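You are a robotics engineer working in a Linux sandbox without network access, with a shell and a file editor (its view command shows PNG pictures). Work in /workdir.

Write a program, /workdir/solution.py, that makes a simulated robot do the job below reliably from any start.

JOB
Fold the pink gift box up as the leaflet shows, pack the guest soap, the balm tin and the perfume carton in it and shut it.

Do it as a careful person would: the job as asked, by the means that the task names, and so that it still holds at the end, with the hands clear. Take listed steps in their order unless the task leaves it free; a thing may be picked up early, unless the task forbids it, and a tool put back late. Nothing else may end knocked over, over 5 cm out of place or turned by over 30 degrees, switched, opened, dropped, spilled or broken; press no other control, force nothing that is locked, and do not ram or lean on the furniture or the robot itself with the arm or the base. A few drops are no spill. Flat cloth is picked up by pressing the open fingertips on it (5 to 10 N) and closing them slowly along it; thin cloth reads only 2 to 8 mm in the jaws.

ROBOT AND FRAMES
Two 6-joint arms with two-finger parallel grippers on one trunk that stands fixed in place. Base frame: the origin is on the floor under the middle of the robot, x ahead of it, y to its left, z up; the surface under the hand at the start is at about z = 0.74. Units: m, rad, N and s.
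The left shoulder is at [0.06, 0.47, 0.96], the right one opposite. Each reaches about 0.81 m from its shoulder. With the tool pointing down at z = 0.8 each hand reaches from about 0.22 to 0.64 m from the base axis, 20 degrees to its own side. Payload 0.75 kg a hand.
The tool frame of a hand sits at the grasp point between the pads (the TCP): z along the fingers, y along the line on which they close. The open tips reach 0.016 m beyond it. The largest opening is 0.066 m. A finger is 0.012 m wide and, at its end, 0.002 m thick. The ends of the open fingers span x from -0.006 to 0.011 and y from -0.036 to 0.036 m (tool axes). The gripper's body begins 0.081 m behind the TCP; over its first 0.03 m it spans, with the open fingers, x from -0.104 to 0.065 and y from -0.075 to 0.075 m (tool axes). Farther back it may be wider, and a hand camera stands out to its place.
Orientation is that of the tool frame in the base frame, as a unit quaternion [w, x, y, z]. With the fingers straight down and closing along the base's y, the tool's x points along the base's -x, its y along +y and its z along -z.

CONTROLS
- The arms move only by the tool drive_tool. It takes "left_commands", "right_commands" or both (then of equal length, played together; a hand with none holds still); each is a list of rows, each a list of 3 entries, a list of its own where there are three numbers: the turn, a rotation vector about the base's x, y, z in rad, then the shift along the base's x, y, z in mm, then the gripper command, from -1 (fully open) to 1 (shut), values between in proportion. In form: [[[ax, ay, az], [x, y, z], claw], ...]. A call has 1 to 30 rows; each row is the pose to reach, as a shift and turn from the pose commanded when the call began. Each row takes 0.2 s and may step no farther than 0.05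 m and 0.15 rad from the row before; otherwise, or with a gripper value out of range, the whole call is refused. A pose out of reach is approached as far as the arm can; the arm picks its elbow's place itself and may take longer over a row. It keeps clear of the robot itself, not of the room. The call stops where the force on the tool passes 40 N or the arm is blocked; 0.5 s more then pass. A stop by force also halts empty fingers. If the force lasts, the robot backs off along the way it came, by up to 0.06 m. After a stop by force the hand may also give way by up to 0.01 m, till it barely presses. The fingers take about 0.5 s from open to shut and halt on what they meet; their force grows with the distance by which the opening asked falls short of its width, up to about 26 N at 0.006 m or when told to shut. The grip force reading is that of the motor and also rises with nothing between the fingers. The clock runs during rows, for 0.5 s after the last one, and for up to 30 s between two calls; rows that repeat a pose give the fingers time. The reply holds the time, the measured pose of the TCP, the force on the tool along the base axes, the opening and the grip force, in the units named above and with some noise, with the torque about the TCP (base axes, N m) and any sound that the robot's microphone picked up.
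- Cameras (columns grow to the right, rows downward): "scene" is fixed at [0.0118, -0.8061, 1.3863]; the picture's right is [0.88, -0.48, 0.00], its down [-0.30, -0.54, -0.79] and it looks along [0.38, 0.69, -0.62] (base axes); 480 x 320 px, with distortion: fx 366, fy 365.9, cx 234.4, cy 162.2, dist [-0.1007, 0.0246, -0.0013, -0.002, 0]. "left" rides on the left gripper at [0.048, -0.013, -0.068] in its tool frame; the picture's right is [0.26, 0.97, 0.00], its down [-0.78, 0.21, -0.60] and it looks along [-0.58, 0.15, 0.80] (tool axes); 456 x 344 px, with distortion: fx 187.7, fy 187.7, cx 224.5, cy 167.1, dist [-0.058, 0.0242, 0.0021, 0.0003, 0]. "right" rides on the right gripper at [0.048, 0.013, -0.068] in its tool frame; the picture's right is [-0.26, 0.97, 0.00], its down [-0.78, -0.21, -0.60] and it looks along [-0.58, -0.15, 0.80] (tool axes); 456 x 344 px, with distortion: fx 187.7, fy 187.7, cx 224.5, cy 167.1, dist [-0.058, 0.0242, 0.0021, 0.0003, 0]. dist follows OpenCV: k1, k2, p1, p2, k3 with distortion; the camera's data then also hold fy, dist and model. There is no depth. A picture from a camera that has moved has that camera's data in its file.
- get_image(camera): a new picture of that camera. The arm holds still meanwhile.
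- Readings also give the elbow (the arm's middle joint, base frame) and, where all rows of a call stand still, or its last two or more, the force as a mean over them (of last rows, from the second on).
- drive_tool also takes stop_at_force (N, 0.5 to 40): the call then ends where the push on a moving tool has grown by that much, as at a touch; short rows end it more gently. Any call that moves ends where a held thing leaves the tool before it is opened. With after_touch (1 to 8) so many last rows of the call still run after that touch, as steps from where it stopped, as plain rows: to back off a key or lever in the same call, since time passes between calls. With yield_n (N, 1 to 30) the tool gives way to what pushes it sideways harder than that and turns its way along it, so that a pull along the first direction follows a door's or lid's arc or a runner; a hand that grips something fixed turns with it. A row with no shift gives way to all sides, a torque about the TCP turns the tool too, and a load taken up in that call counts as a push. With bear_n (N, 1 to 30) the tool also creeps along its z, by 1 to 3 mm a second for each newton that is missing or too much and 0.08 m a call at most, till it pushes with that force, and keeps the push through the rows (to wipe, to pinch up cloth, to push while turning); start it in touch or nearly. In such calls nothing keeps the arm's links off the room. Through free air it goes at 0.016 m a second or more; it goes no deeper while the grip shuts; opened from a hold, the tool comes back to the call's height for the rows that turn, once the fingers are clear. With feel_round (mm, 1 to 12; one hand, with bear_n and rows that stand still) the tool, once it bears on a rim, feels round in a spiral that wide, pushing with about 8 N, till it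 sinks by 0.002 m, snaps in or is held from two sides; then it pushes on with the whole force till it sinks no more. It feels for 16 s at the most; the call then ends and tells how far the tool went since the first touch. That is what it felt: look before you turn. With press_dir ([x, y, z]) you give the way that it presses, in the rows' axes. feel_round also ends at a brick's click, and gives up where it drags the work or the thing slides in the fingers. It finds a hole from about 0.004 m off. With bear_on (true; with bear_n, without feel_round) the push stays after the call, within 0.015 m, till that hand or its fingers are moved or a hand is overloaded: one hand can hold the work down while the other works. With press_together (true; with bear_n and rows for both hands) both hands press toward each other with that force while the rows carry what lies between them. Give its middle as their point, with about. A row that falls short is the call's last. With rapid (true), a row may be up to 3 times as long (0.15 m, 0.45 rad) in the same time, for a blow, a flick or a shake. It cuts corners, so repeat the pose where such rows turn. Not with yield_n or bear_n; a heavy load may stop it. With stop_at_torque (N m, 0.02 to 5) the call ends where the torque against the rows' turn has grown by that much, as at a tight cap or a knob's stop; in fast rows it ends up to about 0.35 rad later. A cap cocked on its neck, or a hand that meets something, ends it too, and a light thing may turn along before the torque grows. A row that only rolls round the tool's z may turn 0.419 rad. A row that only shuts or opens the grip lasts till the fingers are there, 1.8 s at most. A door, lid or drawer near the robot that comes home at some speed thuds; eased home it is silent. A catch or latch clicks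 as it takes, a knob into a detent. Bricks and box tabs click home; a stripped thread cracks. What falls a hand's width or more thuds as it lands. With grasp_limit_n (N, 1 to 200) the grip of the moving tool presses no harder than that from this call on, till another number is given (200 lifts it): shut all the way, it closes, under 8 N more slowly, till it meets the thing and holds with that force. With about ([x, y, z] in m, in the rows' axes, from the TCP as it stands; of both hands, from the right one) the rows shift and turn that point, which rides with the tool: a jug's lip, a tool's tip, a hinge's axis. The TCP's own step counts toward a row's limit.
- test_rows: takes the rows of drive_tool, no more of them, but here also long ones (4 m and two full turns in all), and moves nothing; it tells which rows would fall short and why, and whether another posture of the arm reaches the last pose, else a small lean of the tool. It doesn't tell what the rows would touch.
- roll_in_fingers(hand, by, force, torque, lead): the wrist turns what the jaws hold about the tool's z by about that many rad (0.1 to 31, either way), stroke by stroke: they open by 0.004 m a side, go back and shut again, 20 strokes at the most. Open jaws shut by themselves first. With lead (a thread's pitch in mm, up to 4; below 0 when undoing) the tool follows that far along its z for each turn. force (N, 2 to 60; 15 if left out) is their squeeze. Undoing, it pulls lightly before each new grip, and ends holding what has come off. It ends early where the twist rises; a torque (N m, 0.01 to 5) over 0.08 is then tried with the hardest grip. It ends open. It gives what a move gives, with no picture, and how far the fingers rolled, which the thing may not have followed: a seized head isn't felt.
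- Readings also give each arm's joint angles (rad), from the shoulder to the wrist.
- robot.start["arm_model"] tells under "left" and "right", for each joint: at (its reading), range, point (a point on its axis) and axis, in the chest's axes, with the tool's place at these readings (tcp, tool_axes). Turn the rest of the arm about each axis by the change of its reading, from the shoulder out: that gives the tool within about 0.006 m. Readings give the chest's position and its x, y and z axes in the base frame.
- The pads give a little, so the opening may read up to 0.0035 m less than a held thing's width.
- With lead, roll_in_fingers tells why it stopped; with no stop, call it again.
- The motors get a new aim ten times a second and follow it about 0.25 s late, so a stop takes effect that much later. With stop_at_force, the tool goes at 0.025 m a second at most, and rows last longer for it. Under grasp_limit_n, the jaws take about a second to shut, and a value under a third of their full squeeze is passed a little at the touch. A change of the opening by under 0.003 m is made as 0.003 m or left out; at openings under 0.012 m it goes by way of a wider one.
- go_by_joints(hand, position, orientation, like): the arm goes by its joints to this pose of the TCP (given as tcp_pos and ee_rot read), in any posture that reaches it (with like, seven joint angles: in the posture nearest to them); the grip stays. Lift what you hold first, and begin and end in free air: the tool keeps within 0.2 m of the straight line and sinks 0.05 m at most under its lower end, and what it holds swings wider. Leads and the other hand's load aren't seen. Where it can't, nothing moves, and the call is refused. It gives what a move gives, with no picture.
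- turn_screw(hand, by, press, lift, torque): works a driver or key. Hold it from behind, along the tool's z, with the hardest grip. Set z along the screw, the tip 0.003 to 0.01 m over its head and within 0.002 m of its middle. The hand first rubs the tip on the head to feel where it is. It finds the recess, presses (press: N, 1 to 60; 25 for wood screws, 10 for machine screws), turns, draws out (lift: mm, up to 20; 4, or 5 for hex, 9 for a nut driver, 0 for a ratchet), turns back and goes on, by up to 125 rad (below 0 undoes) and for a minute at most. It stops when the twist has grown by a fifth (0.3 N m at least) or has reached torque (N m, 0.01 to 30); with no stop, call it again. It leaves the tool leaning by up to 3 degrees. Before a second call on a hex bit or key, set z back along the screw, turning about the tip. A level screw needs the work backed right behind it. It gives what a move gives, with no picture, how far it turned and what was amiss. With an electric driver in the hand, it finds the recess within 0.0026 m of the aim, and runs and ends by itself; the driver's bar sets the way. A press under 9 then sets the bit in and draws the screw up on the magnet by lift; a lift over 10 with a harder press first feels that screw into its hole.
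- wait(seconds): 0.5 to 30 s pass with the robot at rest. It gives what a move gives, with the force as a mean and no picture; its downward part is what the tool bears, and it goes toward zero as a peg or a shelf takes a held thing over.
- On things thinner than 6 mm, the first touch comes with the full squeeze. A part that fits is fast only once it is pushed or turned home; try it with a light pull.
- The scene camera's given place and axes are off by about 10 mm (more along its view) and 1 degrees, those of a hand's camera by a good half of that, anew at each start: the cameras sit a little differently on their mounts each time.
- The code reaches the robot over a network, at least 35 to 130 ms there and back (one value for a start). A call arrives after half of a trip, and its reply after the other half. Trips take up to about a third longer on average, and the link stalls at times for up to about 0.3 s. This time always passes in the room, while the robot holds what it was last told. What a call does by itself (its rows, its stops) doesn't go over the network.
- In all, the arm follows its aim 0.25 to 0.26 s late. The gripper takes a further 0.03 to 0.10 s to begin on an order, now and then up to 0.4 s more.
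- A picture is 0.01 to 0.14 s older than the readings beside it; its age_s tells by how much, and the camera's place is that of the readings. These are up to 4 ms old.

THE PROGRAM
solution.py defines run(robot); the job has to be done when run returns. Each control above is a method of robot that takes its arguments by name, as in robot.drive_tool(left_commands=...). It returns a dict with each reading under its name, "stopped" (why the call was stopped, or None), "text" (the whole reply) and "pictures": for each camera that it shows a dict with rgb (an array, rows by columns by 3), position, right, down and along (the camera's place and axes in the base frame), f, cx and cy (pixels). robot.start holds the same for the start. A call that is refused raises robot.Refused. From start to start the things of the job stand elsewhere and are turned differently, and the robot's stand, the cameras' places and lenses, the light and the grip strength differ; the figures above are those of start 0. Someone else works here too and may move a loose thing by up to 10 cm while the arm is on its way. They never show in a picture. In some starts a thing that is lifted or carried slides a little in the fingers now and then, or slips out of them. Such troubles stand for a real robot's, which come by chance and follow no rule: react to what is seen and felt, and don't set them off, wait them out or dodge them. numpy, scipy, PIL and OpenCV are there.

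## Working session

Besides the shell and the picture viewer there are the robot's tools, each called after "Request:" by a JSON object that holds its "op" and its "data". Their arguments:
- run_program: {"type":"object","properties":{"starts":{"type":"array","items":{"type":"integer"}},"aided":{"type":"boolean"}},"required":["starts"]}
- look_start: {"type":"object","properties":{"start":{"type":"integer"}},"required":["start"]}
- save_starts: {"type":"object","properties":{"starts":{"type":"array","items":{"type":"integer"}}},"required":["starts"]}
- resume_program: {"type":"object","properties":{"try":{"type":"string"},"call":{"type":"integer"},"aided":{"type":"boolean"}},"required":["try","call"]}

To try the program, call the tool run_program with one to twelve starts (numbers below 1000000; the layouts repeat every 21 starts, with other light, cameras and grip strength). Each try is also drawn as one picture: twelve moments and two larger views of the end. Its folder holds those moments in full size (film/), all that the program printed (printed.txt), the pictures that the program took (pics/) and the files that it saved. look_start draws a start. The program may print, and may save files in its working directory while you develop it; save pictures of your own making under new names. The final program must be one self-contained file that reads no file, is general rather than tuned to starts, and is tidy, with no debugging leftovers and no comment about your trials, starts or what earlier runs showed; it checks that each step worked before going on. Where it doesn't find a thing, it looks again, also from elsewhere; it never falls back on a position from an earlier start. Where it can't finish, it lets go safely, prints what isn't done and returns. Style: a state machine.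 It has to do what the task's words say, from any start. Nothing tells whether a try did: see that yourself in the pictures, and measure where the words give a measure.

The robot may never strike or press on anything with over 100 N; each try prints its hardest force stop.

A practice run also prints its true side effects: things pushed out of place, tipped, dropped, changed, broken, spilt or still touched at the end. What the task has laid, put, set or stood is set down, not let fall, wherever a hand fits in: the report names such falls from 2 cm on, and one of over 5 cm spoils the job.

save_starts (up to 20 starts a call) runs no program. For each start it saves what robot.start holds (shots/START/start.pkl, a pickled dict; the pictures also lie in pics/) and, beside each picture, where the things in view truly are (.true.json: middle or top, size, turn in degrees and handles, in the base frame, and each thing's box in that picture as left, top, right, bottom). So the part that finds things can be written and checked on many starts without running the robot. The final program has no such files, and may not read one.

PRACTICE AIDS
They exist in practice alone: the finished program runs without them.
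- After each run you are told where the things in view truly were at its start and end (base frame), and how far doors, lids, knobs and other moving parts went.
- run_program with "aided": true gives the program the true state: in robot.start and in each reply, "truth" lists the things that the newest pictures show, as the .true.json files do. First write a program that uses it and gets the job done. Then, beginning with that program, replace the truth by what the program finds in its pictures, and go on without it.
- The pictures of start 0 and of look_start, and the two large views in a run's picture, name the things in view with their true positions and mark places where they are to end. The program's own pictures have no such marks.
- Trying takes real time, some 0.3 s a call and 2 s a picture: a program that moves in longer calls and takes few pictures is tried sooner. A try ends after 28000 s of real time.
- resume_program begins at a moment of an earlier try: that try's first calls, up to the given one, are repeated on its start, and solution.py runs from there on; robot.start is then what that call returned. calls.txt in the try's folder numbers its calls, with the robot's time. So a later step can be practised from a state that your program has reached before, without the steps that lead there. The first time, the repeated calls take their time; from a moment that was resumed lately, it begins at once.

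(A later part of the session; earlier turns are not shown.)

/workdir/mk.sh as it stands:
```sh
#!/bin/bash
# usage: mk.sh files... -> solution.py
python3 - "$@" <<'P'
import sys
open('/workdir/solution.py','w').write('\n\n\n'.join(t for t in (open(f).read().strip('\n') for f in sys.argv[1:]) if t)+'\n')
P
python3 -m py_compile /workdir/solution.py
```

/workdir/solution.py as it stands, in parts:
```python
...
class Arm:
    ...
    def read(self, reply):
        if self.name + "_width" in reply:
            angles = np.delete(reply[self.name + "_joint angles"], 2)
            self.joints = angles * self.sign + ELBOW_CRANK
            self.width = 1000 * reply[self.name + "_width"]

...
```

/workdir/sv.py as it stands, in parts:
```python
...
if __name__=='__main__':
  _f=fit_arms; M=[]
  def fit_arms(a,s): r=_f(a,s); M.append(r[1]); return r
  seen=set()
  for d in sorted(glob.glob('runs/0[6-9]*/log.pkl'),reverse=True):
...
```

```bash
cd /workdir && sed -n 1,430p src/50_job.py
```

```text
# ---------------------------------------------------------------- the job

# Viewpoints (distance, tilt, spin, lean, ahead) from which the arms are calibrated.
HIGH_VIEWS = ((520, 50, 0, 10, 0), (520, 5, -80, 0, 20), (380, 20, -45, 0, 0),
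              (330, 15, 0, 10, 0), (400, 35, 50, 10, 0))
LOW_VIEWS = ((290, 38, 0, 0, 0), (250, 55, 0, 5, 0), (230, 30, 45, 5, 0), (220, 8, 80, 0, 0),
             (220, 5, 0, 0, 0), (270, -15, -70, 0, 15), (220, 10, -90, 0, 0), (240, 30, -60, 0, 0))
# Spots (ahead, to the hand's own side) that are looked at when a gift is missing.
SEARCH_SPOTS = (380, 330), (380, 170), (450, 450), (520, 250)

ENDS = 1, -1
SIDES, FRONT_EARS, BACK_EARS = ([(name, end) for end in ENDS]
                                for name in ("side", "front ear", "back ear"))
FRONT = ["front", "top", "inner"]
LOCKED = dict(zip(SIDES + FRONT_EARS + FRONT, (89, 89, 90, 90, 89, 84, 95)))

FIRST_STATES = "sides", "hook", "tuck", "back", "wings", "flap"     # of the six stages
NEED_ROOM = "ears", "hook", "front", "tuck", "wings", "flap", "back", "shut"
HARD_GRIP, EDGE_GRIP = 200, 9
LIGHT_GRIPS = 6, 7.5, 9, 9      # one after the other, while the jaws' own friction stalls them
PRESS = 22      # a fingertip's push that keeps the box from sliding


class Job:
    """The state machine: each state is a method that does one step and names the next state.

    survey -> clear -> drag -> sharpen -> sides -> ears
    -> advance -> clear -> turn -> hook -> front
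    -> advance -> clear -> turn -> tuck
    -> advance -> clear -> turn -> back
    -> advance -> clear -> turn -> wings
    -> advance -> clear -> turn -> flap -> pack -> shut -> done

    A state names itself again until it has seen or felt that its step worked.
    Trouble leads to recover, and from there back to the state that had it.
    """

    def __init__(self, robot):
        self.rig = Rig(robot)
        self.right, self.left = self.arms = self.rig.arms
        self.room, self.box, self.stages = Room(), None, []
        self.gifts, self.packed, self.sightings = {}, set(), []
        self.unsure = []        # the creases that the present step may change
        self.dip = {arm: CARD for arm in self.arms}     # how low a tip has to go to meet an edge
        self.ground = {arm: 0.0 for arm in self.arms}   # the height at which it feels the table
        self.state, self.troubled, self.tries = "survey", None, Counter()

    def run(self):
        try:
            while self.state != "done":
                self.state = self.step()
            print("The box is folded, packed and shut.")
        except Exception as reason:     # whatever it is, the hands have to let go
            print(f"Gave up: {reason}. Not done: {', '.join(self.undone())}.")
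        self.let_go()

    def undone(self):
        folded = self.box is not None and self.walls_stand() and self.box["flap"] >= 48
        return (["folding the box"] * (not folded)
                + ["packing the " + gift.name for gift in GIFTS if gift not in self.packed]
                + ["shutting the lid"])

    def step(self):
        """Run the present state; a box that has slid out of the hands' room is first put back."""
        if self.state != "recover":
            self.troubled, self.unsure = self.state, []
        try:
            if self.state in NEED_ROOM and not self.has_room(8, 16):
                return "turn"
            return getattr(self, self.state)()
        except Trouble as trouble:
            print(f"Trouble at '{self.state}': {trouble}")
            return "recover"

    def recover(self):
        """Take the hands away, look at the box afresh and try the step again."""
        self.attempt("getting out of trouble", 25)
        self.let_go()
        if self.troubled != "survey":
            self.look(*self.unsure)
        return self.troubled

    def attempt(self, what, limit):
        """Count a try at something, and give up when there were too many."""
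        self.tries[what] += 1
        if self.tries[what] > limit:
            raise GiveUp(f"{limit} tries failed at {what}")

    # ---- moving

    def other(self, arm):
        return self.left if arm is self.right else self.right

    def hand_at(self, end):
        return self.right if facing(self.right, self.box.place[2]) == end else self.left

    def go(self, arm, *way, **options):
        """Move a hand through poses in the world; the other one, if it is idle, makes way."""
        other = self.other(arm)
        balls = np.array([hand_balls(pose) for pose in way])[:, :, None] - hand_balls(other.goal())
        gap = (norm(balls, axis=-1) - HAND_BALLS[:, 3] - HAND_BALLS[:, 3:]).min()
        if gap < 40 and other.goal().p[2] > 130:
            self.rest(other)
        self.rig.move({arm: way}, **options)

    def work(self, arm, *way, **options):
        """Move a hand through poses in the box frame."""
        self.go(arm, *self.on_box(arm, way), **options)

    def work_both(self, *ways, step):
        self.rig.move({arm: self.on_box(arm, way) for arm, way in zip(self.arms, ways)}, step)

    def on_box(self, arm, way):
        return [pose.at(self.box.place).raised(self.ground[arm]) for pose in way]

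    def shortfall(self, arm):
        """How far a hand is from where it was told to be, in the box frame."""
        return (arm.goal().p - arm.pose().p) @ Rz(self.box.place[2])

    def resting(self, arm):
        return viewpoint(arm, V(380, -330 * arm.side, 0), 420, 10, lean=10)

    def rising(self, arm, height=100):
        pose = arm.goal()
        return [pose, pose.raised(max(height - pose.p[2], 0))]

    def rest(self, *arms):
        self.rig.move({arm: self.rising(arm) + [self.resting(arm)] for arm in arms})

    def let_go(self):
        """Release what is pinched, back the fingers out the way they point and rest the arms."""
        for arm in sorted(self.arms, key=lambda arm: norm(arm.row.force)):
            pose = arm.pose().opened(min(arm.width + 12, FULL_OPEN) * (arm.width > 1))
            ways = [pose.shifted(-70 * pose.R[:, 2]).raised(10), pose.raised(70)]
            if pose.p[2] < 130:
                with suppress(Trouble):
                    away = max(ways, key=lambda way: min(self.room.margin(arm, way), 10))
                    self.rig.move({arm: [pose, pose, pose, away]}, 12)
        for arm in self.arms:
            with suppress(Trouble):
                self.rest(arm)
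            with suppress(Trouble):
                self.rig.jump(arm, self.resting(arm))

    def hover(self, arm, pose):
        """Go to a pose over the box and see from there that the box hasn't moved."""
        self.work(arm, pose, pose, grasp_limit_n=HARD_GRIP)
        self.check_box(arm)

    def pin(self, arm, pose, force):
        """Hold the card down with the fingertips."""
        self.hover(arm, pose.raised(70))
        self.work(arm, pose, pose.pushing(z=-force), step=12)

    def check_pinch(self, arm, what):
        if not 1 < arm.width < 5:
            raise Trouble(f"the {what} isn't in the fingers")

    # ---- looking

    def check_box(self, arm):
        if misfit([self.rig.picture(arm)], self.box, self.room.leaflet) > 0.05:
            raise Trouble("the box isn't where it was")

    def look(self, *unsure, at=(0, 20, 10)):
        """Measure the box from both hands; if the fit is poor, again from farther off."""
        for search, distance, tilt in ((False, 300, 38), (True, 420, 40), (True, 480, 30)):
            target = placed(V(at), self.box.place)[0]
            self.rig.move({arm: self.rising(arm) + [self.outlook(arm, target, distance, tilt)]
                           for arm in self.arms})
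            if self.measure([panel.name for panel in PANELS[1:]] if search else unsure, search):
                return
        raise Trouble("the box doesn't look as it should")

    def outlook(self, arm, target, distance, tilt):
        """A viewpoint on the target at which the hand has room."""
        poses = [viewpoint(arm, target, distance, tilt, lean=lean) for lean in (8, 0, 20, -10, 30)]
        return max(poses, key=lambda pose: min(self.room.margin(arm, pose), 30))

    def pictures(self):
        return [self.rig.picture(arm) for arm in self.arms]

    def measure(self, unsure, search=False):
        """Fit the box to new pictures; tell if it fits."""
        views = self.pictures()
        box = measure_box(views, self.box, unsure, search)
        good = misfit(views, box, self.room.leaflet) < 0.04
        if good:
            self.box = box
        return good

    def tour(self, arm, viewpoints, margin):
        """Pictures of the blank from those viewpoints at which the hand has room."""
        views = []
        for numbers in viewpoints:
            pose = viewpoint(arm, placed(V((0, 25, 0)), self.box.place)[0], *numbers)
            if self.room.margin(arm, pose) > margin:
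                self.go(arm, pose, pose)
                views.append(self.rig.picture(arm))
        self.rest(arm)
        return views

    def calibrate(self, views):
        """Calibrate the arms on these and the earlier views of the blank."""
        turn, origin = Rz(self.box.place[2]), self.box.place * V(1, 1, 0)
        group = [(view, (view.eye - origin) @ turn, turn.T @ view.axes)
                 for view in views if locate_camera(view, self.box)]
        if any(sum(view.arm is arm for view, _, _ in group) < 2 for arm in self.arms):
            raise Trouble("the flat box isn't seen well enough")
        self.box, miss = fit_arms(self.arms, self.sightings + [group])
        if miss > 2.5:
            raise Trouble("the pictures of the flat box disagree")
        self.sightings.append(group)

    def find_gifts(self, missing, views=()):
        """Find the gifts in the views at hand, and in new ones from more and more places."""
        for spot in (None, *SEARCH_SPOTS):
            if spot:
                targets = {arm: V(*spot, 0) * V(1, -arm.side, 1) for arm in self.arms}
                self.rig.move({arm: self.rising(arm, 160) + [self.outlook(arm, target, 420, 10)]
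                               for arm, target in targets.items()})
                views = [*views, *self.pictures()]
            likeness = 0.35 if spot == SEARCH_SPOTS[-1] else 0.58
            found = {gift: find_gift(views, gift, self.room, likeness) for gift in missing}
            self.gifts.update({gift: place for gift, place in found.items() if place is not None})
            missing = [gift for gift in missing if found[gift] is None]
            if not missing:
                return
        raise Trouble(f"the {missing[0].name} is nowhere to be seen")

    def spot_gift(self, arm, gift):
        """Measure a gift under the hand; tell if it is there."""
        place = find_gift([self.rig.picture(arm)], gift, self.room)
        if place is not None:
            self.gifts[gift] = place
        return place is not None

    # ---- handling the gifts

    def gift_hand(self, gift):
        return self.right if gift is CARTON else self.left

    def holds(self, arm, gift):
        return abs(arm.width - gift.width) < 5

    def check_gift(self, arm, gift):
        if not self.holds(arm, gift):
            raise Trouble(f"the {gift.name} isn't in the fingers")

    def pick(self, arm, gift, goal=None):
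        """Take a light hold of a gift where it is seen to lie; gives the grip and its frame."""
        for height in (70, 70, 95, 120):
            grip, place = choose_grip(self.room, arm, gift, self.gifts[gift], goal)
            self.go(arm, *[grip.at(place).raised(height).opened(FULL_OPEN)] * 2)
            if not self.spot_gift(arm, gift):
                self.find_gifts([gift])
                continue
            shift = wrap(self.gifts[gift] - place, V(1e4, 1e4, 180)) * V(1, 1, gift is not TIN)
            if norm(shift) < 15:
                break
        else:
            raise Trouble(f"the {gift.name} isn't where it was seen")
        pose = grip.at(place + shift)
        self.go(arm, pose.raised(25).opened(FULL_OPEN), pose.opened(gift.width + 18), step=15)
        for limit in LIGHT_GRIPS:
            if arm.width > gift.width + 1:
                self.go(arm, pose, pose, pose, grasp_limit_n=limit)
        self.check_gift(arm, gift)
        return grip, place + shift

    def carry_height(self, gift, start, goal):
        """How high a gift must be lifted for it and the hand to clear what is on the way."""
        others = [placed(gift_corners(g), self.gifts[g]) for g in GIFTS if g is not gift]
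        things = np.vstack([self.box.edges()[0]] + others)
        aside = cKDTree(np.linspace(start[:2], goal[:2], 40)).query(things[:, :2])[0]
        headroom = np.interp(aside, (55, 60, 130, 131), (0, 50, 50, 500))
        return 14 + np.max(things[:, 2] - headroom, initial=0)

    def put(self, arm, gift, grip, start, goal, floor=0):
        """Carry a gift to a goal and set it down; in trouble, take it back."""
        lifted = grip.raised(self.carry_height(gift, start, goal))
        try:
            self.go(arm, lifted.at(start), lifted.at(goal), carrying=True, step=20)
            self.check_gift(arm, gift)
            if floor:
                self.check_box(arm)
        except Trouble:
            if self.holds(arm, gift):
                self.go(arm, *self.rising(arm, lifted.p[2]), lifted.at(start))
                self.set_down(arm, grip.at(start), 16)
            raise
        self.gifts[gift] = goal
        self.set_down(arm, grip.at(goal).raised(floor), 7 if floor else 16)

    def set_down(self, arm, pose, play):
        """Lower a gift, open the jaws by play and lift the hand off it."""
        self.go(arm, pose.raised(6), pose, pose, carrying=True, step=12)
        pose = pose.opened(arm.width + play)
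        self.go(arm, pose, pose, pose)
        self.go(arm, pose.raised(50), *[pose.raised(70).opened(FULL_OPEN)] * 3,
                grasp_limit_n=HARD_GRIP)

    def keep_out(self):
        """A tree of the points that the box and the hands will cover in the stages to come."""
        boxes = [self.box] + [stage.box.moved(before.box.place)
                              for before, stage in zip(self.stages, self.stages[1:])]
        return cKDTree(np.vstack([swept(self.room, *pair) for pair in zip(boxes, self.stages)]))

    def put_aside(self, arm, gift, grip, place):
        """Lay a held gift where it is out of the way."""
        others = [self.gifts[other] for other in GIFTS if other is not gift]
        spot = choose_spot(self.room, self.keep_out(), arm, grip, gift, place, others)
        self.put(arm, gift, grip, place, spot)
        if not self.spot_gift(arm, gift):
            self.find_gifts([gift])
        self.rest(arm)

    # ---- getting ready for a stage

    def survey(self):
        """Find the blank, calibrate the arms on it, map the table and plan the stages."""
        self.attempt("finding the things", 3)
        for arm in sorted(self.arms, key=lambda arm: arm.side * arm.pose().p[1]):
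            self.rig.jump(arm, self.resting(arm))
        aside, scene = self.pictures(), self.rig.picture()
        self.rig.move({arm: [viewpoint(arm, V(390, -60, 0), 480, 40, lean=10)]
                       for arm in self.arms})
        views = self.pictures()
        self.box, self.sightings = find_blank(views + [scene]), []
        self.rest(self.left)
        for arm in self.arms:
            views += self.tour(arm, HIGH_VIEWS, 15)
            fit_mount(arm, [view for view in views if view.arm is arm])
        self.calibrate(views)
        views += aside
        for view in views:
            view.eye, view.axes = view.arm.eye(view.joints)
        if locate_camera(scene, self.box):
            views.append(scene)
        self.room = Room(find_table(views))
        self.room.leaflet = find_leaflet(views, self.box, self.room)
        self.find_gifts(GIFTS, views)
        self.stages = plan_stages(self.room, self.arms, self.box)
        return "clear"

    def clear(self):
        """Put aside any gift that is hard to get at or lies where the box or the hands will be."""
        keep_out = self.keep_out()
        for gift in sorted(GIFTS, key=lambda gift: -self.gifts[gift][0]):
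            place, arm = self.gifts[gift], self.gift_hand(gift)
            handy = self.room.margin(arm, gift_grip(arm).at(turned_alike(gift, place))).max() > 20
            if (gift_room(keep_out, gift, place) < 20 or not handy) and self.tries[gift] < 5:
                self.tries[gift] += 1
                self.put_aside(arm, gift, *self.pick(arm, gift))
                return "clear"
        return "drag" if len(self.stages) == len(FIRST_STATES) else "turn"

    def has_room(self, loss, enough):
        """Whether the hands have enough room for the stage, or nearly as much as was planned."""
        stage = self.stages[0]
        planned, actual = (min(self.room.margin(arm, pose.at(place)) for arm, pose in stage.poses)
                           for place in (stage.box.place, self.box.place))
        return actual > min(planned - loss, enough)

    def in_place(self):
        off = wrap(self.box.place - self.stages[0].box.place, V(1e4, 1e4, 360))
        return self.has_room(5, 20) and norm(off[:2]) < 20 and abs(off[2]) < 6

    def drag(self):
        """Slide the flat blank into place under the fingertips of both hands."""
        self.look()
        if self.in_place():
            return "sharpen"
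        self.attempt("sliding the flat box into place", 7)
        start = self.box.place
        places = [place for place in route(self.room, self.box, self.stages[0].box.place)
                  if abs(place[2] - start[2]) < 56]
        turn = places[-1][2] - start[2]
        places = V(start, *places, places[-1] + np.clip(turn, -4, 4) * UP)
        ways = drag_poses(self.room, self.arms, places)
        for arm, poses in ways.items():
            pulls = 4.5 * unit(np.diff([pose.p for pose in poses], axis=0)) - 7 * UP
            self.go(arm, poses[0].raised(40))
            ways[arm] = [poses[0], poses[0].pushing(z=-7), poses[0].pushing(*pulls[0]),
                         *[pose.pushing(*pull) for pose, pull in zip(poses[1:], pulls)],
                         poses[-1].pushing(z=-7), poses[-1], poses[-1].raised(50)]
        self.rig.move(ways, step=12, abreast=True)
        self.box = self.box.moved(places[-2])
        return "drag"

    def sharpen(self):
        """Calibrate again from close by, in postures like those of the work."""
        self.attempt("calibrating the arms", 3)
        self.rest(self.left)
        self.calibrate([view for arm in self.arms for view in self.tour(arm, LOW_VIEWS, 20)])
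        self.look()
        return "sides"

    def advance(self):
        """Leave a finished stage, and see whether the gifts still lie where they did."""
        self.rest(*self.arms)
        views = self.pictures()
        for gift in GIFTS:
            place = find_gift(views, gift, self.room)
            if place is not None and norm((place - self.gifts[gift])[:2]) > 25:
                self.gifts[gift] = place
        self.stages.pop(0)
        return "clear"

    def turn(self):
        """Carry the box by a side wall to the place of the stage."""
        if self.in_place():
            return FIRST_STATES[-len(self.stages)]
        self.attempt("turning the box", 24)
        places = [self.box.place] + route(self.room, self.box, self.stages[0].box.place)
        usual = self.left if wrap((places[1][2] + places[-1][2]) / 2) < 15 else self.right
        arm, end, grip = max(
            ((arm, end, side_grip(arm, end, self.box["side", end]))
             for arm, end in product((usual, self.other(usual)), (-1, 1))),
            key=lambda choice: min(*self.room.margin(choice[0], choice[2].at(places)), 18))
        self.rest(self.other(arm))
        self.hover(arm, grip.opened(30).raised(50))
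        self.work(arm, grip.opened(30), grip, grip, grip, step=20)
        self.check_pinch(arm, "side wall")
        self.go(arm, *[grip.raised(3).at(place) for place in places], step=15)
        self.box = self.box.moved(places[-1])
        self.work(arm, grip, *[grip.opened(30)] * 3, grip.opened(30).raised(50))
        self.look(*[("side", end)] * (not self.walls_stand()))
        return "turn"
```

```bash
cd /workdir && sed -n 431,840p src/50_job.py
```

```text
    # ---- folding a panel that lies flat

    def prise(self, arm, leaf):
        """Give a flat panel a first bend, enough to get a fingertip under its edge."""
        self.hover(arm, leaf.lever(arm, 0, 6, leaf.depth + 10).raised(67))
        for inset, lift in leaf.levers:
            self.lever(arm, leaf, inset, lift)
        self.box[leaf.name] = 8
        self.look(leaf.name, at=leaf.sight())
        if self.box[leaf.name] < 3:
            raise Trouble(f"the {spoken(leaf.name)} still lies flat")

    def lever(self, arm, leaf, inset, lift):
        """One fingertip stands inside the hinge while the other lifts the edge by friction."""
        width = leaf.depth + inset - 1

        def pressing(tilt, opening=0, force=PRESS):
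            pose = leaf.lever(arm, inset, tilt, max(width, opening))
            return pose.opened(opening).pushing(z=-force)

        while self.room.margin(arm, pressing(-lift).at(self.box.place)) < 8 and lift > 18:
            lift -= 2
        level = np.degrees(self.dip[arm] / width)
        down = leaf.lever(arm, inset, level, width + 7)
        self.work(arm, *[down.raised(20)] * 2, down, down.pushing(z=-4), step=8)
        for level in (level, level - 1):
            self.work(arm, *[pressing(level, width - 3, 5)] * 3, grasp_limit_n=EDGE_GRIP)
            # An outer tip that sticks on the table draws the hand outward as the jaws close.
            drawn = self.shortfall(arm)[:2] @ cs(leaf.azimuth)
            if arm.width + drawn < width + 2.3:
                break
        inset -= np.clip(drawn - 1.5, 0, 5)
        self.ground[arm] = np.clip(self.ground[arm] - 0.6 * (self.shortfall(arm)[2] + 0.5), -2, 3)
        self.work(arm, *[pressing(level, width - 3)] * 3,
                  *map(pressing, np.linspace(level, -lift, 8)))
        held = arm.width > 0.85 * leaf.depth
        free = pressing(-4, width + 7)
        self.work(arm, pressing(-4), free, free, free, free.pushing(), free.pushing().raised(20))
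        if not held:
            self.dip[arm] = np.clip(self.dip[arm] + (-0.5 if drawn > 2 else 0.35), 1, 5)
            raise Trouble(f"the edge of the {spoken(leaf.name)} slipped off the finger")

    def slip_under(self, arm, leaf, reach=10, force=1.5):
        """Slip a fingertip so far under a panel's raised edge."""
        depth = leaf.depth
        self.work(arm, leaf.wedge(arm, depth + 14, 60), leaf.wedge(arm, depth + 12, 15),
                  grasp_limit_n=HARD_GRIP)
        self.work(arm, leaf.wedge(arm, depth + 10, 2.8), leaf.wedge(arm, depth - reach, 2.8, force),
                  step=5)

    def swing(self, arm, leaf, angle, radius=0.7, extra=0, last_tilt=25):
        """Fold a panel over by an angle with the fingertip that is under it; it springs back."""
        depth = leaf.depth
        way = []
        for a in np.linspace(20, angle, 14):
            force = 1.5 + a / 60 + np.interp(a, (130, 145), (0, extra))
            tilt = np.interp(a, (50, 110), (42, last_tilt))
            way.append(leaf.under(arm, a, radius * depth, force, tilt))
        self.work(arm, *way[:5], step=8)
        shifts = np.linspace(np.clip(self.shortfall(arm), -8, 8), ZERO, 10)
        self.work(arm, *map(Pose.shifted, way[4:], shifts), step=8)
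        self.work(arm, *[pose.pushing() for pose in way[:1:-1]], leaf.wedge(arm, depth + 10, 70),
                  step=15)

    # ---- first stage: the side walls and their ears

    def sides(self):
        """Fold the side walls up."""
        for end in ENDS:
            if self.box["side", end] < 58:
                self.fold_side(self.hand_at(end), side_leaf(end), 141)
                return "sides"
        return "ears"

    def fold_side(self, arm, leaf, angle):
        """Crease a side wall by swinging it over by an angle, while the other hand pins the box."""
        self.attempt("folding the " + spoken(leaf.name), 10)
        self.unsure = [leaf.name]
        if self.box[leaf.name] < 10:
            self.prise(arm, leaf)
        self.pin(self.other(arm), leaf.pin(self.other(arm)), 18)
        self.slip_under(arm, leaf)
        self.swing(arm, leaf, angle)
        self.box[leaf.name] = sprung_back(angle)
        self.look(leaf.name, at=leaf.sight())

    def ears(self):
        """Turn the four ears in."""
        for end in ENDS:
            for name, way, angle in (("front ear", -1, 155), ("back ear", 1, 150)):
                if self.box[name, end] < 62:
                    self.attempt("folding the ears", 9)
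                    self.fold_ear(self.hand_at(end), (name, end), way, angle)
                    self.look(("side", end))
                    return "ears"
        return "advance"

    def fold_ear(self, arm, ear, way, angle):
        """Pinch an ear and turn it in by an angle; it springs back."""
        name, end = ear
        grip = ear_grip(arm, end, way, self.box[ear], self.box["side", end])
        self.unsure = [ear, ("side", end)]
        self.hover(arm, grip.opened(30).raised(60))
        self.work(arm, grip.opened(30), grip, grip, grip, step=20)
        self.check_pinch(arm, name)
        self.work(arm, *[ear_grip(arm, end, way, a) for a in np.linspace(self.box[ear], angle, 10)],
                  step=12)
        self.check_pinch(arm, name)
        self.box[ear] = sprung_back(angle - 8)
        self.work(arm, *[ear_grip(arm, end, way, a) for a in np.linspace(angle, 104, 4)])
        free = ear_grip(arm, end, way, 104).opened(36)
        self.work(arm, free, free, free, free.raised(60))

    # ---- second stage: the front wall

    def hook(self):
        """Crease the top of the front wall beforehand, so that it will hook over the ears."""
        right, left = self.arms
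        if self.box["top"] + self.box["inner"] > 62:
            return "front"
        self.attempt("creasing the top of the front wall", 6)
        self.unsure = ["top", "front"]
        if self.box["top"] + self.box["inner"] < 12:
            self.prise(right, TOP_LEAF)
        self.pin(left, TOP_LEAF.pin(left), 20)
        for leaf, angle, radius in ((TOP_LEAF, 50, 0.7), (TOP_LEAF._replace(width=0), 155, 0.52)):
            self.slip_under(right, leaf)
            self.swing(right, leaf, angle, radius, extra=3, last_tilt=42)
        self.box["top"] = 74
        self.look("top", "front", at=TOP_LEAF.sight())
        return "hook"

    def walls_stand(self):
        return min(self.box[name] for name in SIDES + ["front"]) > 78

    def front(self):
        """Roll the front wall over the ears and lock it; a click tells that it is locked."""
        if self.walls_stand() and self.rig.clicks:
            self.box.update(LOCKED)
            return "advance"
        self.attempt("locking the front wall", 5)
        self.unsure, self.rig.clicks = FRONT + SIDES, 0
        if self.walls_stand():
            self.hover(self.right, front_grip(self.right).opened(50).raised(50))
            self.work(self.right, front_grip(self.right).opened(50))
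        else:
            if self.box["front"] < 8:
                self.lift_front()
            self.roll()
        self.lock()
        self.box.update(LOCKED)
        self.look(*self.unsure)
        return "front"

    def lift_front(self):
        """Give the front wall a first bend by lifting it by the inner wall."""
        right, left = self.arms
        self.pin(left, touch(left, (25, 36, 4), -90, 44), 18)
        self.work(right, nip(right, 0, 30, 70), nip(right, 0, 30), step=20)
        self.work(right, *[nip(right, 0)] * 4, *[nip(right, a, force=3) for a in (10, 20, 30, 38)],
                  step=10)
        self.work(right, nip(right, 14), *[nip(right, 14, 30)] * 3, nip(right, 14, 30, 60), step=20)
        self.box["front"] = 12
        self.look("front", at=(0, -30, 10))

    def roll(self):
        """Stand the front wall up and hook its top over one ear, then over the other."""
        right, left = self.arms
        self.reach_over_side(1)
        self.work(right, before_front(right, -150, 45), before_front(right, -135, 10))
        self.work(right, before_front(right, -115, 2), before_front(right, -100, 2),
                  before_front(right, -88, 3).pushing(y=2), front_push(right, 22, 3),
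                  front_push(right, 40, 4), front_push(right, 55, 4.5), step=8)
        self.draw_side(1)
        self.work(right, front_push(right, 60, 4.5), front_push(right, 75, 5),
                  front_push(right, 88, 6.5), step=8)
        self.work(right, *[front_roll(right, -22, 30, 10, 20).pushing(y=5.5)] * 2, step=5)
        self.work(right, *[front_roll(right, -22, 30, 0, 20).pushing(y=4, z=-12)] * 2, step=5)
        self.release_side(1)
        self.reach_over_side(-1)
        self.work(right, *[front_roll(right, -22, 30, 8, 20).pushing(y=5.5)] * 2, step=5)
        self.draw_side(-1)
        self.work(right, front_roll(right, -12, 30).pushing(y=4, z=-3),
                  front_roll(right, 5, 28).pushing(y=1, z=-10), step=5)
        self.release_side(-1)
        self.rest(left)
        for dip, height in ((22, 24), (40, 21), (60, 20), (75, 18)):
            self.work(right, *[front_roll(right, dip, height).pushing(z=-12)] * 2, step=4)

    def reach_over_side(self, end):
        """Set the left hand astride a side wall, with its inner tip pinning the floor."""
        self.work(self.left, brace(end, FULL_OPEN, 75))
        self.work(self.left, brace(end, FULL_OPEN), brace(end, FULL_OPEN, force=PRESS), step=12)

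    def draw_side(self, end):
        """Close the left jaws until the side wall stands upright."""
        # Drawing the left wall drags the tip toward the shoulder, which adds to its push.
        forces = np.linspace(PRESS, PRESS - 7 * (end < 0), 9)
        widths = np.r_[np.linspace(FULL_OPEN, 39, 8), 39]
        self.work(self.left, *[brace(end, width, force=f) for width, f in zip(widths, forces)])

    def release_side(self, end):
        way = (39, 4), (44, 7), (52, 8), (60, 8), (60, 75)
        self.work(self.left, *[brace(end, width, height) for width, height in way], step=20)

    def lock(self):
        """Pinch the inner wall against the front wall until its tabs snap into their slots."""
        right = self.right
        pinch = touch(right, (0, -50, 13), 90, 0)
        low = pinch.raised(-6.5)
        self.work(right, *[pinch] * 5, step=20)
        for _ in range(4):
            if right.width < DOUBLE_WALL:
                break
            self.work(right, *[pinch.opened(26)] * 3, *[low.opened(26).pushing(z=-5)] * 2)
            self.work(right, *[low] * 4)
        closed = right.width < DOUBLE_WALL
        self.work(right, *[pinch.raised(-1).pushing(z=-6)] * 2)
        self.work(right, *[pinch.opened(30)] * 3, pinch.opened(30).raised(77), step=20)
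        if closed and not self.rig.clicks:
            rim, above = rim_hold(right), rim_hold(right, z=75)
            self.work(right, above)
            self.work(right, rim, *[rim.pushing(z=-14)] * 2, above, step=10)

    # ---- third stage: the back ears

    def tuck(self):
        """Crease the back ears fully against the side walls, so that they clear the back wall."""
        for end in ENDS:
            if self.box["back ear", end] < 86:
                self.attempt("creasing the back ears", 6)
                flat = self.squeeze_ear(self.hand_at(end), end)
                self.look()
                self.box["back ear", end] = 90 if flat else 80
                return "tuck"
        return "advance"

    def squeeze_ear(self, arm, end):
        """Close the jaws over a corner; tell if they felt the ear lie flat on the side wall."""
        angles = np.linspace(74, 172, 9)
        wide, shut = ear_squeeze(arm, end, 74, 18), ear_squeeze(arm, end, 172).opened(0)
        self.pin(self.other(arm), floor_pin(self.other(arm), end), 14)
        self.work(arm, wide.raised(45), grasp_limit_n=HARD_GRIP)
        self.work(arm, wide, *[ear_squeeze(arm, end, a, -2) for a in angles], shut, shut, step=15)
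        flat = 4 < arm.width < 11
        self.work(arm, *[ear_squeeze(arm, end, a, 12) for a in angles[:0:-1]],
                  ear_squeeze(arm, end, 90, 12).raised(45))
        return flat

    # ---- fourth stage: the back wall

    def back(self):
        """Fold the back wall up, then open the lid so wide that it can be pressed on the table."""
        right, left = self.arms
        if 8 < self.box["back"] + self.box["lid"] < 25:
            return "advance"
        self.attempt("folding the back wall", 5)
        self.unsure = ["back", "lid"]
        grip = front_grip(right)
        self.hover(right, grip.opened(34).raised(50))
        self.work(right, grip.opened(34), *[grip] * 4, step=20)
        if self.box["back"] + self.box["lid"] < 16:
            self.raise_back()
        self.work(right, grip.pushing(z=-10))
        way = [lid_pull(left, back) for back in np.linspace(60, 9, 6)]
        self.work(left, way[0].raised(80))
        self.work(left, *way, *way[::-1], step=10)
        self.work(right, grip, *[grip.opened(34)] * 3, grip.opened(34).raised(50))
        self.box.update({"back": 19, "lid": 0})
        self.look("back", "lid", at=(0, 50, 40))
        return "back"

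    def raise_back(self):
        """Tip the held box to get a finger under the lid, and push until the back wall stands."""
        right, left = self.arms
        grip = front_grip(right)
        self.work(right, front_grip(right, 8), front_grip(right, 16), step=5)
        self.work(left, behind_lid(left, 285, 120), behind_lid(left, 265, 50),
                  behind_lid(left, 245, 12), behind_lid(left, 200, 14), step=20)
        self.work(right, front_grip(right, 8), grip, grip.pushing(z=-10), step=5)
        way = [lid_push(left, back, lid, out, force=1.5) for back, lid, out in (
            (15, 8, 100), (30, 8, 85), (45, 8, 65), (60, 8, 55), (80, 10, 50), (90, 22, 50))]
        self.work(left, *way, way[-1], step=12)
        self.work(left, *[pose.pushing() for pose in way[:0:-1]],
                  behind_lid(left, 255, 70), behind_lid(left, 245, 165), step=20)

    # ---- fifth stage: the lid's wings

    def wings(self):
        """Crease the lid's wings so far that they spring back to upright."""
        for end in ENDS:
            if self.box["wing", end] < 80:
                self.fold_on_lid(self.hand_at(end), wing_leaf(end, self.stages[0].lean), 178)
                return "wings"
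        return "advance"

    def fold_on_lid(self, arm, leaf, angle):
        """Crease a wing or the flap, while the other hand rocks the lid down onto the table."""
        self.attempt("folding the " + spoken(leaf.name), 6)
        self.unsure = [leaf.name, "back"]
        other, slope = self.other(arm), self.box["back"] + self.box["lid"]
        arc = [leaf.pin(other, a) for a in np.linspace(slope + 10, 12.5, 4)]
        self.hover(other, arc[0].raised(55))
        self.work(other, *arc, step=8)
        self.slip_under(arm, leaf, reach=7, force=0)
        self.work(other, leaf.pin(other), leaf.pin(other).pushing(z=-18), step=4)
        self.swing(arm, leaf, angle, extra=2)
        self.work(other, leaf.pin(other), *arc[::-1], step=4)
        self.box[leaf.name] = sprung_back(angle)
        self.look(*self.unsure, at=leaf.sight())

    # ---- last stage: the lid's flap, the gifts and shutting

    def flap(self):
        """Crease the lid's flap only part way: its spring is what will hold the lid shut."""
        if self.box["flap"] < 48:
            self.fold_on_lid(self.left, FLAP_LEAF, 125)
            return "flap"
        return "pack"

    def pack(self):
        """Lay the next gift in its berth and see that it lies there."""
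        gift = next((gift for gift in GIFTS if gift not in self.packed), None)
        if gift is None:
            return "shut"
        self.attempt("packing the " + gift.name, 7)
        arm = self.gift_hand(gift)
        self.rest(*self.arms)
        berth = placed(V(BERTH[gift]), self.box.place)[0] + self.box.place[2] * UP
        grip, place = self.pick(arm, gift, berth)
        if carry_room(self.room, arm, grip, berth) <= 10:
            self.put_aside(arm, gift, grip, place)
            return "pack"
        self.put(arm, gift, grip, place, berth, CARD)
        quality, place = fit_gift([self.rig.picture(arm)], gift, berth)
        if quality < 0.55 or norm((place - berth)[:2]) > 18:
            raise Trouble(f"the {gift.name} doesn't lie in its place in the box")
        self.go(arm, *self.rising(arm, 160))
        self.packed.add(gift)
        self.look(at=(0, 30, 40))
        return "pack"

    def shut(self):
        """Shut the lid, and see with the hands off it that it stays shut."""
        if self.box["back"] > 80 and self.box["back"] + self.box["lid"] > 172:
            return "done"
        self.attempt("shutting the lid", 4)
        self.unsure = ["back", "lid", "flap"]
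        self.raise_lid()
        self.lower_lid()
        self.box.update({"back": 88, "lid": 92, "flap": 88})
        self.look("back", "lid", at=(0, 0, 30))
        return "shut"

    def raise_lid(self):
        """While the right hand holds the box, the left swings the lid half over and keeps it so."""
        right, left = self.arms
        back, lid = max(self.box["back"], 30), max(self.box["lid"], 5)
        self.hover(right, rim_hold(right, z=75))
        self.work(right, rim_hold(right), rim_hold(right).pushing(z=-16), step=10)
        self.work(left, behind_lid(left, 250, 150), behind_lid(left, 245, 50),
                  behind_lid(left, 225, 12), grasp_limit_n=HARD_GRIP)
        self.work(left, behind_lid(left, 178, 13), lid_push(left, 15, lid, 75),
                  lid_push(left, back, lid, off=10), step=12)
        backs = np.linspace(back + 10, 90, 4)
        widths = np.interp(backs + lid, (25, 50, 65, 95), (0, 30, 46, 62))
        way = [lid_push(left, a, lid, width=width, force=1.4) for a, width in zip(backs, widths)]
        way += [lid_push(left, 90, a, width=62, force=2) for a in (max(lid, 25), 50)]
        self.work(left, *way, step=8)
        self.work(left, lid_push(left, 90, 51, width=62))
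        self.work(right, rim_hold(right), rim_hold(right, -43, 52), rim_hold(right, -80, 53),
                  before_flap(right, -95, 80), step=10)
        self.work(right, viewpoint(right, V(0, -20, 40), 230, 55, lean=5))
        self.box.update({"back": 90, "lid": 51})
        self.measure(["back", "lid"])

    def lower_lid(self):
        """The left hand presses the lid down as the right guides the flap behind the front wall."""
        right, left = self.arms
        pose = left.pose()
        tip = pose.p + pose.R @ V(2.5, -pose.width / 2 - 1, TIP) - self.box.place * V(1, 1, 0)
        tip = tip @ Rz(self.box.place[2]) - V(0, WALL_Y, 42.5)

        def hold(angle, forward=0, down=0):
            return straddle(left, angle, tip[0], norm(tip[1:])).pushing(y=-forward, z=-down)

        self.work(left, hold(64), hold(64), step=5)
        self.box.update({"back": 90, "lid": 64})
        self.measure(["back", "lid"])
        lid, flap = self.box["lid"] + self.box["back"] - 90, self.box["flap"]
        self.work(right, before_flap(right, -95, 80))
        self.work(right, flap_push(right, lid, flap, off=10), flap_push(right, lid, flap), step=5)
        self.work_both([flap_push(right, lid, a, 4) for a in (78, 92, 106)],
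                       [hold(64, force) for force in (0, 0, 1, 2, 3)], step=4)
        self.work_both([flap_push(right, a, 106, 4) for a in np.linspace(lid, 77, 9)],
                       [hold(64 + (79 - lid) * t, 3, t) for t in np.linspace(0, 1, 9)], step=100)
        self.work_both([before_flap(right, -48, 47).pushing(y=3), before_flap(right, -56, 50),
                        before_flap(right, -70, 58)],
                       [hold(84, 3, 5), hold(84, 3, 5), hold(86, 1, 5), hold(88, 0, 5)], step=4)
        self.work(right, before_flap(right, -110, 80))
        self.work(left, hold(90, 0, 6), step=5)
        self.work(left, hold(90), hold(82), step=2)


def run(robot):
    Job(robot).run()
```

```bash
cd /workdir && python3 - <<'P'
s=open('sv.py').read()
s=s.replace("""  _f=fit_arms; M=[]
  def fit_arms(a,s): r=_f(a,s); M.append(r[1]); return r
""","""  import L as LL
  _f=fit_arms; M=[]
  def _g(a,s): r=_f(a,s); M.append(r[1]); return r
  LL.fit_arms=_g
""")
open('sv.py','w').write(s)
P
time python3 sv.py
```

```text
77 207 1.13  | z   1.4 n 59 | z  -0.6 n 57 ;; 77 202 1.68  | z   0.1 n 54 | z   2.3 n 49
77 200 0.92  | z  -0.7 n 50 | z   1.1 n 57 ;; 75 146 1.14  | z   1.3 n 55 | z   0.0 n 56
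75 139 1.28  | z   1.0 n 50 | z   0.7 n 52 ;; 75 138 1.2  | z   0.5 n 49 | z   0.6 n 51
75 136 1.31  | z   0.1 n 58 | z   1.5 n 54 ;; 75 134 1.18  | z  -0.2 n 53 | z   1.8 n 58
75 131 1.29  | z  -0.1 n 51 | z  -0.0 n 46 ;; 75 129 1.05  | z   0.4 n 54 | z   0.2 n 53
75 128 0.91  | z   0.4 n 56 | z   1.0 n 57 ;; 75 126 1.07  | z   0.7 n 49 | z   0.5 n 50
74 142 1.16  | z   1.5 n 57 | z   1.1 n 58 ;; 74 140 0.8  | z   0.8 n 51 | z   1.0 n 56
74 132 1.02  | z   0.2 n 50 | z   0.5 n 53 ;; 74 127 1.02  | z  -1.9 n 53 | z   2.2 n 58
72 114 1.4  | z  -0.4 n 54 | z   0.2 n 58 ;; 72 1121 1.59  | z  -0.6 n 50 | z   0.9 n 57
72 1089 0.86  | z   2.2 n 56 | z  -1.3 n 56 ;; 72 1074 1.11  | z   0.6 n 57 | z   0.9 n 52
72 1059 1.04  | z  -0.1 n 57 | z   0.2 n 58 ;; 72 1048 1.18  | z   1.6 n 53 | z  -0.3 n 57
72 1015 1.16  | z   1.1 n 51 | z   0.5 n 54 ;; 72 1012 1.25  | z  -3.0 n 46 | z   0.4 n 52
62 7 0.93  | z   0.6 n 50 | z  -0.2 n 55 ;; 62 33 1.2  | z   1.0 n 50 | z  -0.0 n 53
62 24 0.76  | z  -0.3 n 58 | z   0.5 n 52 ;; 62 21 1.08  | z  -0.3 n 48 | z   0.7 n 50
62 2 1.01  | z   0.2 n 58 | z   1.6 n 57 ;; 62 18 1.24  | z   1.1 n 59 | z  -0.9 n 58
62 15 1.38  | z   0.1 n 49 | z  -1.0 n 54 ;; 62 13 1.16  | z  -0.0 n 52 | z  -0.1 n 53
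62 10 1.01  | z  -0.1 n 58 | z   2.1 n 54 ;; 
real	2m6.210s
user	2m1.480s
sys	0m4.996s
```

```bash
cd /workdir && cp -r src src_078 && ./mk.sh src/*.py && cp solution.py sol_078.py && ./mk.sh src/*.py dev/wrap.py dev/x1.py && cat dev/wrap.py && cat tr.sh d.sh
```

```text
# ======== development only ========
import pickle, glob, time, copy, traceback
np.set_printoptions(precision=1,suppress=True,linewidth=200)
import builtins
OUT=[]
def print(*a):
    t=' '.join(map(str,a)); OUT.append(t); open('detail.txt','a').write(t+'\n')
LOG=[]; TRUTH={}; SNAP={}; LAST={}
def tplace(t): return V(t['centre'][0]*1000,t['centre'][1]*1000,t['yaw'])
def tname(n): return 'pink gift box '+({'front':'front wall','top':'wall top','inner':'inner wall','back':'back wall','flap':'lid flap'}.get(n,n) if isinstance(n,str) else ('right ' if n[1]>0 else 'left ')+n[0].replace('wing','lid wing'))
def short(n): return n if isinstance(n,str) else ''.join(w[0] for w in n[0].split())+'+-'[n[1]<0]
def note(r):
    LAST.update({k:v for k,v in r.items() if k!='pictures'})
    for t in r.get('truth') or []: TRUTH[t['name']]=t
    if r.get('heard'): print('   heard',r['heard'])
    if r.get('stopped'): print('   STOP',r['stopped'][:110],[f'{f.name}:{f.lineno}' for f in traceback.extract_stack()[-8:-4]])
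_call=Rig.call
def call(self,tool,**k):
    r=_call(self,tool,**k); note(r); LOG.append(dict(tool=tool,k=k,r=r,truth=dict(TRUTH))); return r
Rig.call=call
def key(r): return (round(r['clock'],1),tuple(r['left_tcp_pos']))
_step=Job.step
def step(self):
    robot=self.rig.robot; self.rig.robot=None; s=self.sightings
    if not globals().get('SIGHT'): self.sightings=[]
    SNAP[key(LAST)]=pickle.dumps(freeze(self)); self.rig.robot=robot; self.sightings=s
    print(f'[{len(LOG)}] {LAST["clock"]:.1f} {self.state}')
    if self.state==globals().get('STOP'): return 'done'
    try: return _step(self)
    except GiveUp: raise
    except Exception as e:
        print('EXC',repr(e),[f'{f.name}:{f.lineno}' for f in traceback.extract_tb(e.__traceback__)][-6:]); raise
Job.step=step
def tbox(T=TRUTH): return Box(np.r_[tplace(T['pink gift box']),[T.get(tname(p.name),{}).get('now',0) for p in PANELS[1:]]])
SEEN={}
def state():
    if 'pink gift box' not in TRUTH: return ''
    b=tbox(); t=TRUTH['pink gift box']; o=''
    for n,v in [('@',tuple(int(round(x)) for x in b.place)),('tilt',t.get('tilt'))]+[(short(p.name),round(b[p.name])) for p in PANELS[1:]]:
        if SEEN.get(n,0)!=v and (n in('@','tilt') or abs(SEEN.get(n,0)-v)>1): o+=f' {n}={v}'.replace(', ',','); SEEN[n]=v
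    return o
_mb=measure_box
def measure_box(views,box,unsure,search=False):
    b=_mb(views,box,unsure,search); m=misfit(views,b,JOB.room.leaflet)
    LOG[-1]['look']=dict(cams=[(v.eye,v.axes) for v in views],prior=box.values.copy(),unsure=list(unsure),search=search,out=b.values.copy())
    if 'pink gift box' in TRUTH:
        t=tbox(); e=wrap(b.values-t.values)
        print(f'  LOOK err{e[:3]} mis {m:.3f}',' '.join(f'{short(p.name)} {b[p.name]:.0f}/{t[p.name]:.0f}' for p in PANELS[1:] if (p.name in unsure and not search) or abs(b[p.name]-t[p.name])>4),'|'+state())
    else: print(f'  LOOK {b.place} mis {m:.3f}',' '.join(f'{short(n)} {b[n]:.0f}' for n in unsure))
    return b
_mis=misfit
def misfit(views,box,leaflet=None):
    m=_mis(views,box,leaflet)
    if traceback.extract_stack()[-2].name=='check_box': print(f'.{len(LOG)-1} hovermis {m:.3f}')
    return m
_cal=fit_arms
def fit_arms(arms,s):
    b,m=_cal(arms,s); print('  CAL',[len(g) for g in s],round(m,2),b.place-(tbox().place if TRUTH else 0),*[np.degrees(a.offset) for a in arms]); return b,m
_fg=find_gift
def find_gift(v,g,room,*a):
    p=_fg(v,g,room,*a)
    if v: print('  GIFT',g.name,p,'' if p is None or g.name not in TRUTH else wrap(p-tplace(TRUTH[g.name]),V(1e4,1e4,180)))
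    return p
_move=Rig.move
def move(self,ways,*a,**k):
    try: _move(self,ways,*a,**k)
    finally:
        f=[x for x in traceback.extract_stack()[:-1] if x.name not in('go','work','work_both')][-1]; o=f'    .{len(LOG)-1} {f.name}:{f.lineno}'
        pl=JOB.box.place if JOB.box else ZERO; B=Rz(pl[2])
        for arm in ways:
            P,G=arm.pose(),arm.goal(); o+=f' {arm.name[0]}{(P.p+TIP*P.R[:,2]-pl*V(1,1,0))@B} e{(P.p+TIP*P.R[:,2]-G.p-TIP*G.R[:,2])@B} w{arm.width:.1f}'
        print(' '.join(o.split()).replace('[ ','['),'|'+state())
Rig.move=move
def freeze(o):
    import io
    class P(pickle.Pickler):
        def persistent_id(s,x): return x.__name__ if isinstance(x,type) and globals().get(x.__name__) is x else ('G',x.name) if isinstance(x,Gift) else None
    f=io.BytesIO(); P(f).dump(o); return f.getvalue()
def thaw(b):
    import io
    class U(pickle.Unpickler):
        def persistent_load(s,n): return globals()[n] if isinstance(n,str) else [g for g in GIFTS if g.name==n[1]][0]
    return U(io.BytesIO(b)).load()
def run(robot):
    note(robot.start); LOG.append(dict(tool='start',r=robot.start,truth=dict(TRUTH))); t0=time.process_time()
    if robot.start['clock']>0:
        FROM=globals()['FROM']
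        if not isinstance(FROM,str): FROM=min(FROM,key=lambda f:min(abs(k[0]-robot.start['clock']) for k in pickle.load(open(f'/workdir/runs/{f}/snap.pkl','rb'))))
        S=pickle.load(open(f'/workdir/runs/{FROM}/snap.pkl','rb')); k=min(S,key=lambda k:abs(k[0]-robot.start['clock'])); print('resume',k,robot.start['clock'])
        job=thaw(pickle.loads(S[k])); job.rig.robot=robot; LAST.setdefault('left_tcp_pos',k[1])
        if 'AT' in globals(): job.state=AT
        n=max(int(l.split()[0]) for l in open(f'/workdir/runs/{FROM}/calls.txt') if float(l.split()[1])<=robot.start['clock']+0.01); LOG.extend([dict(tool='old')]*n)
        if 'fix' in globals(): fix(job)
    else: job=Job(robot)
    globals()['JOB']=job
    try:
        job.run()
        if 'after' in globals(): after(job)
    except Exception as e:
        print('EXC',repr(e),[f'{f.name}:{f.lineno}' for f in traceback.extract_tb(e.__traceback__)][-6:])
    finally:
        print('calls',len(LOG),'pics',sum(l['tool']=='get_image' for l in LOG),'cpu',round(time.process_time()-t0),'clock',LAST['clock'])
        builtins.print('\n'.join([o for o in OUT if o[0]!='.'][-2:]))
        job.rig.robot=None; SNAP[(1e9,0)]=pickle.dumps(freeze(job)) if globals().get('KEEP') else None
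        pickle.dump(LOG,open('log.pkl','wb')); pickle.dump(SNAP,open('snap.pkl','wb'))
#!/bin/bash
for d in /workdir/runs/$(printf %03d $1)_start*; do echo "== $(basename $d) $(tail -1 $d/detail.txt)"; grep -v '^\.' $d/detail.txt | awk '/^\[/{l=$1} /Trouble|EXC|Gave/{print l, $0}' | cut -c1-130; done
#!/bin/bash
# d.sh RUN START [from to]: overview, or details between two calls
f=$(ls /workdir/runs/$(printf %03d $1)_start$2/detail.txt)
if [ -z "$3" ]; then grep -v '^\.' $f; else awk -v a=$3 -v b=$4 '{ if (match($0,/^[.[][0-9]+/)) n=substr($0,2,RLENGTH-1)+0; if (n>=a && n<=b) print }' $f; fi
```

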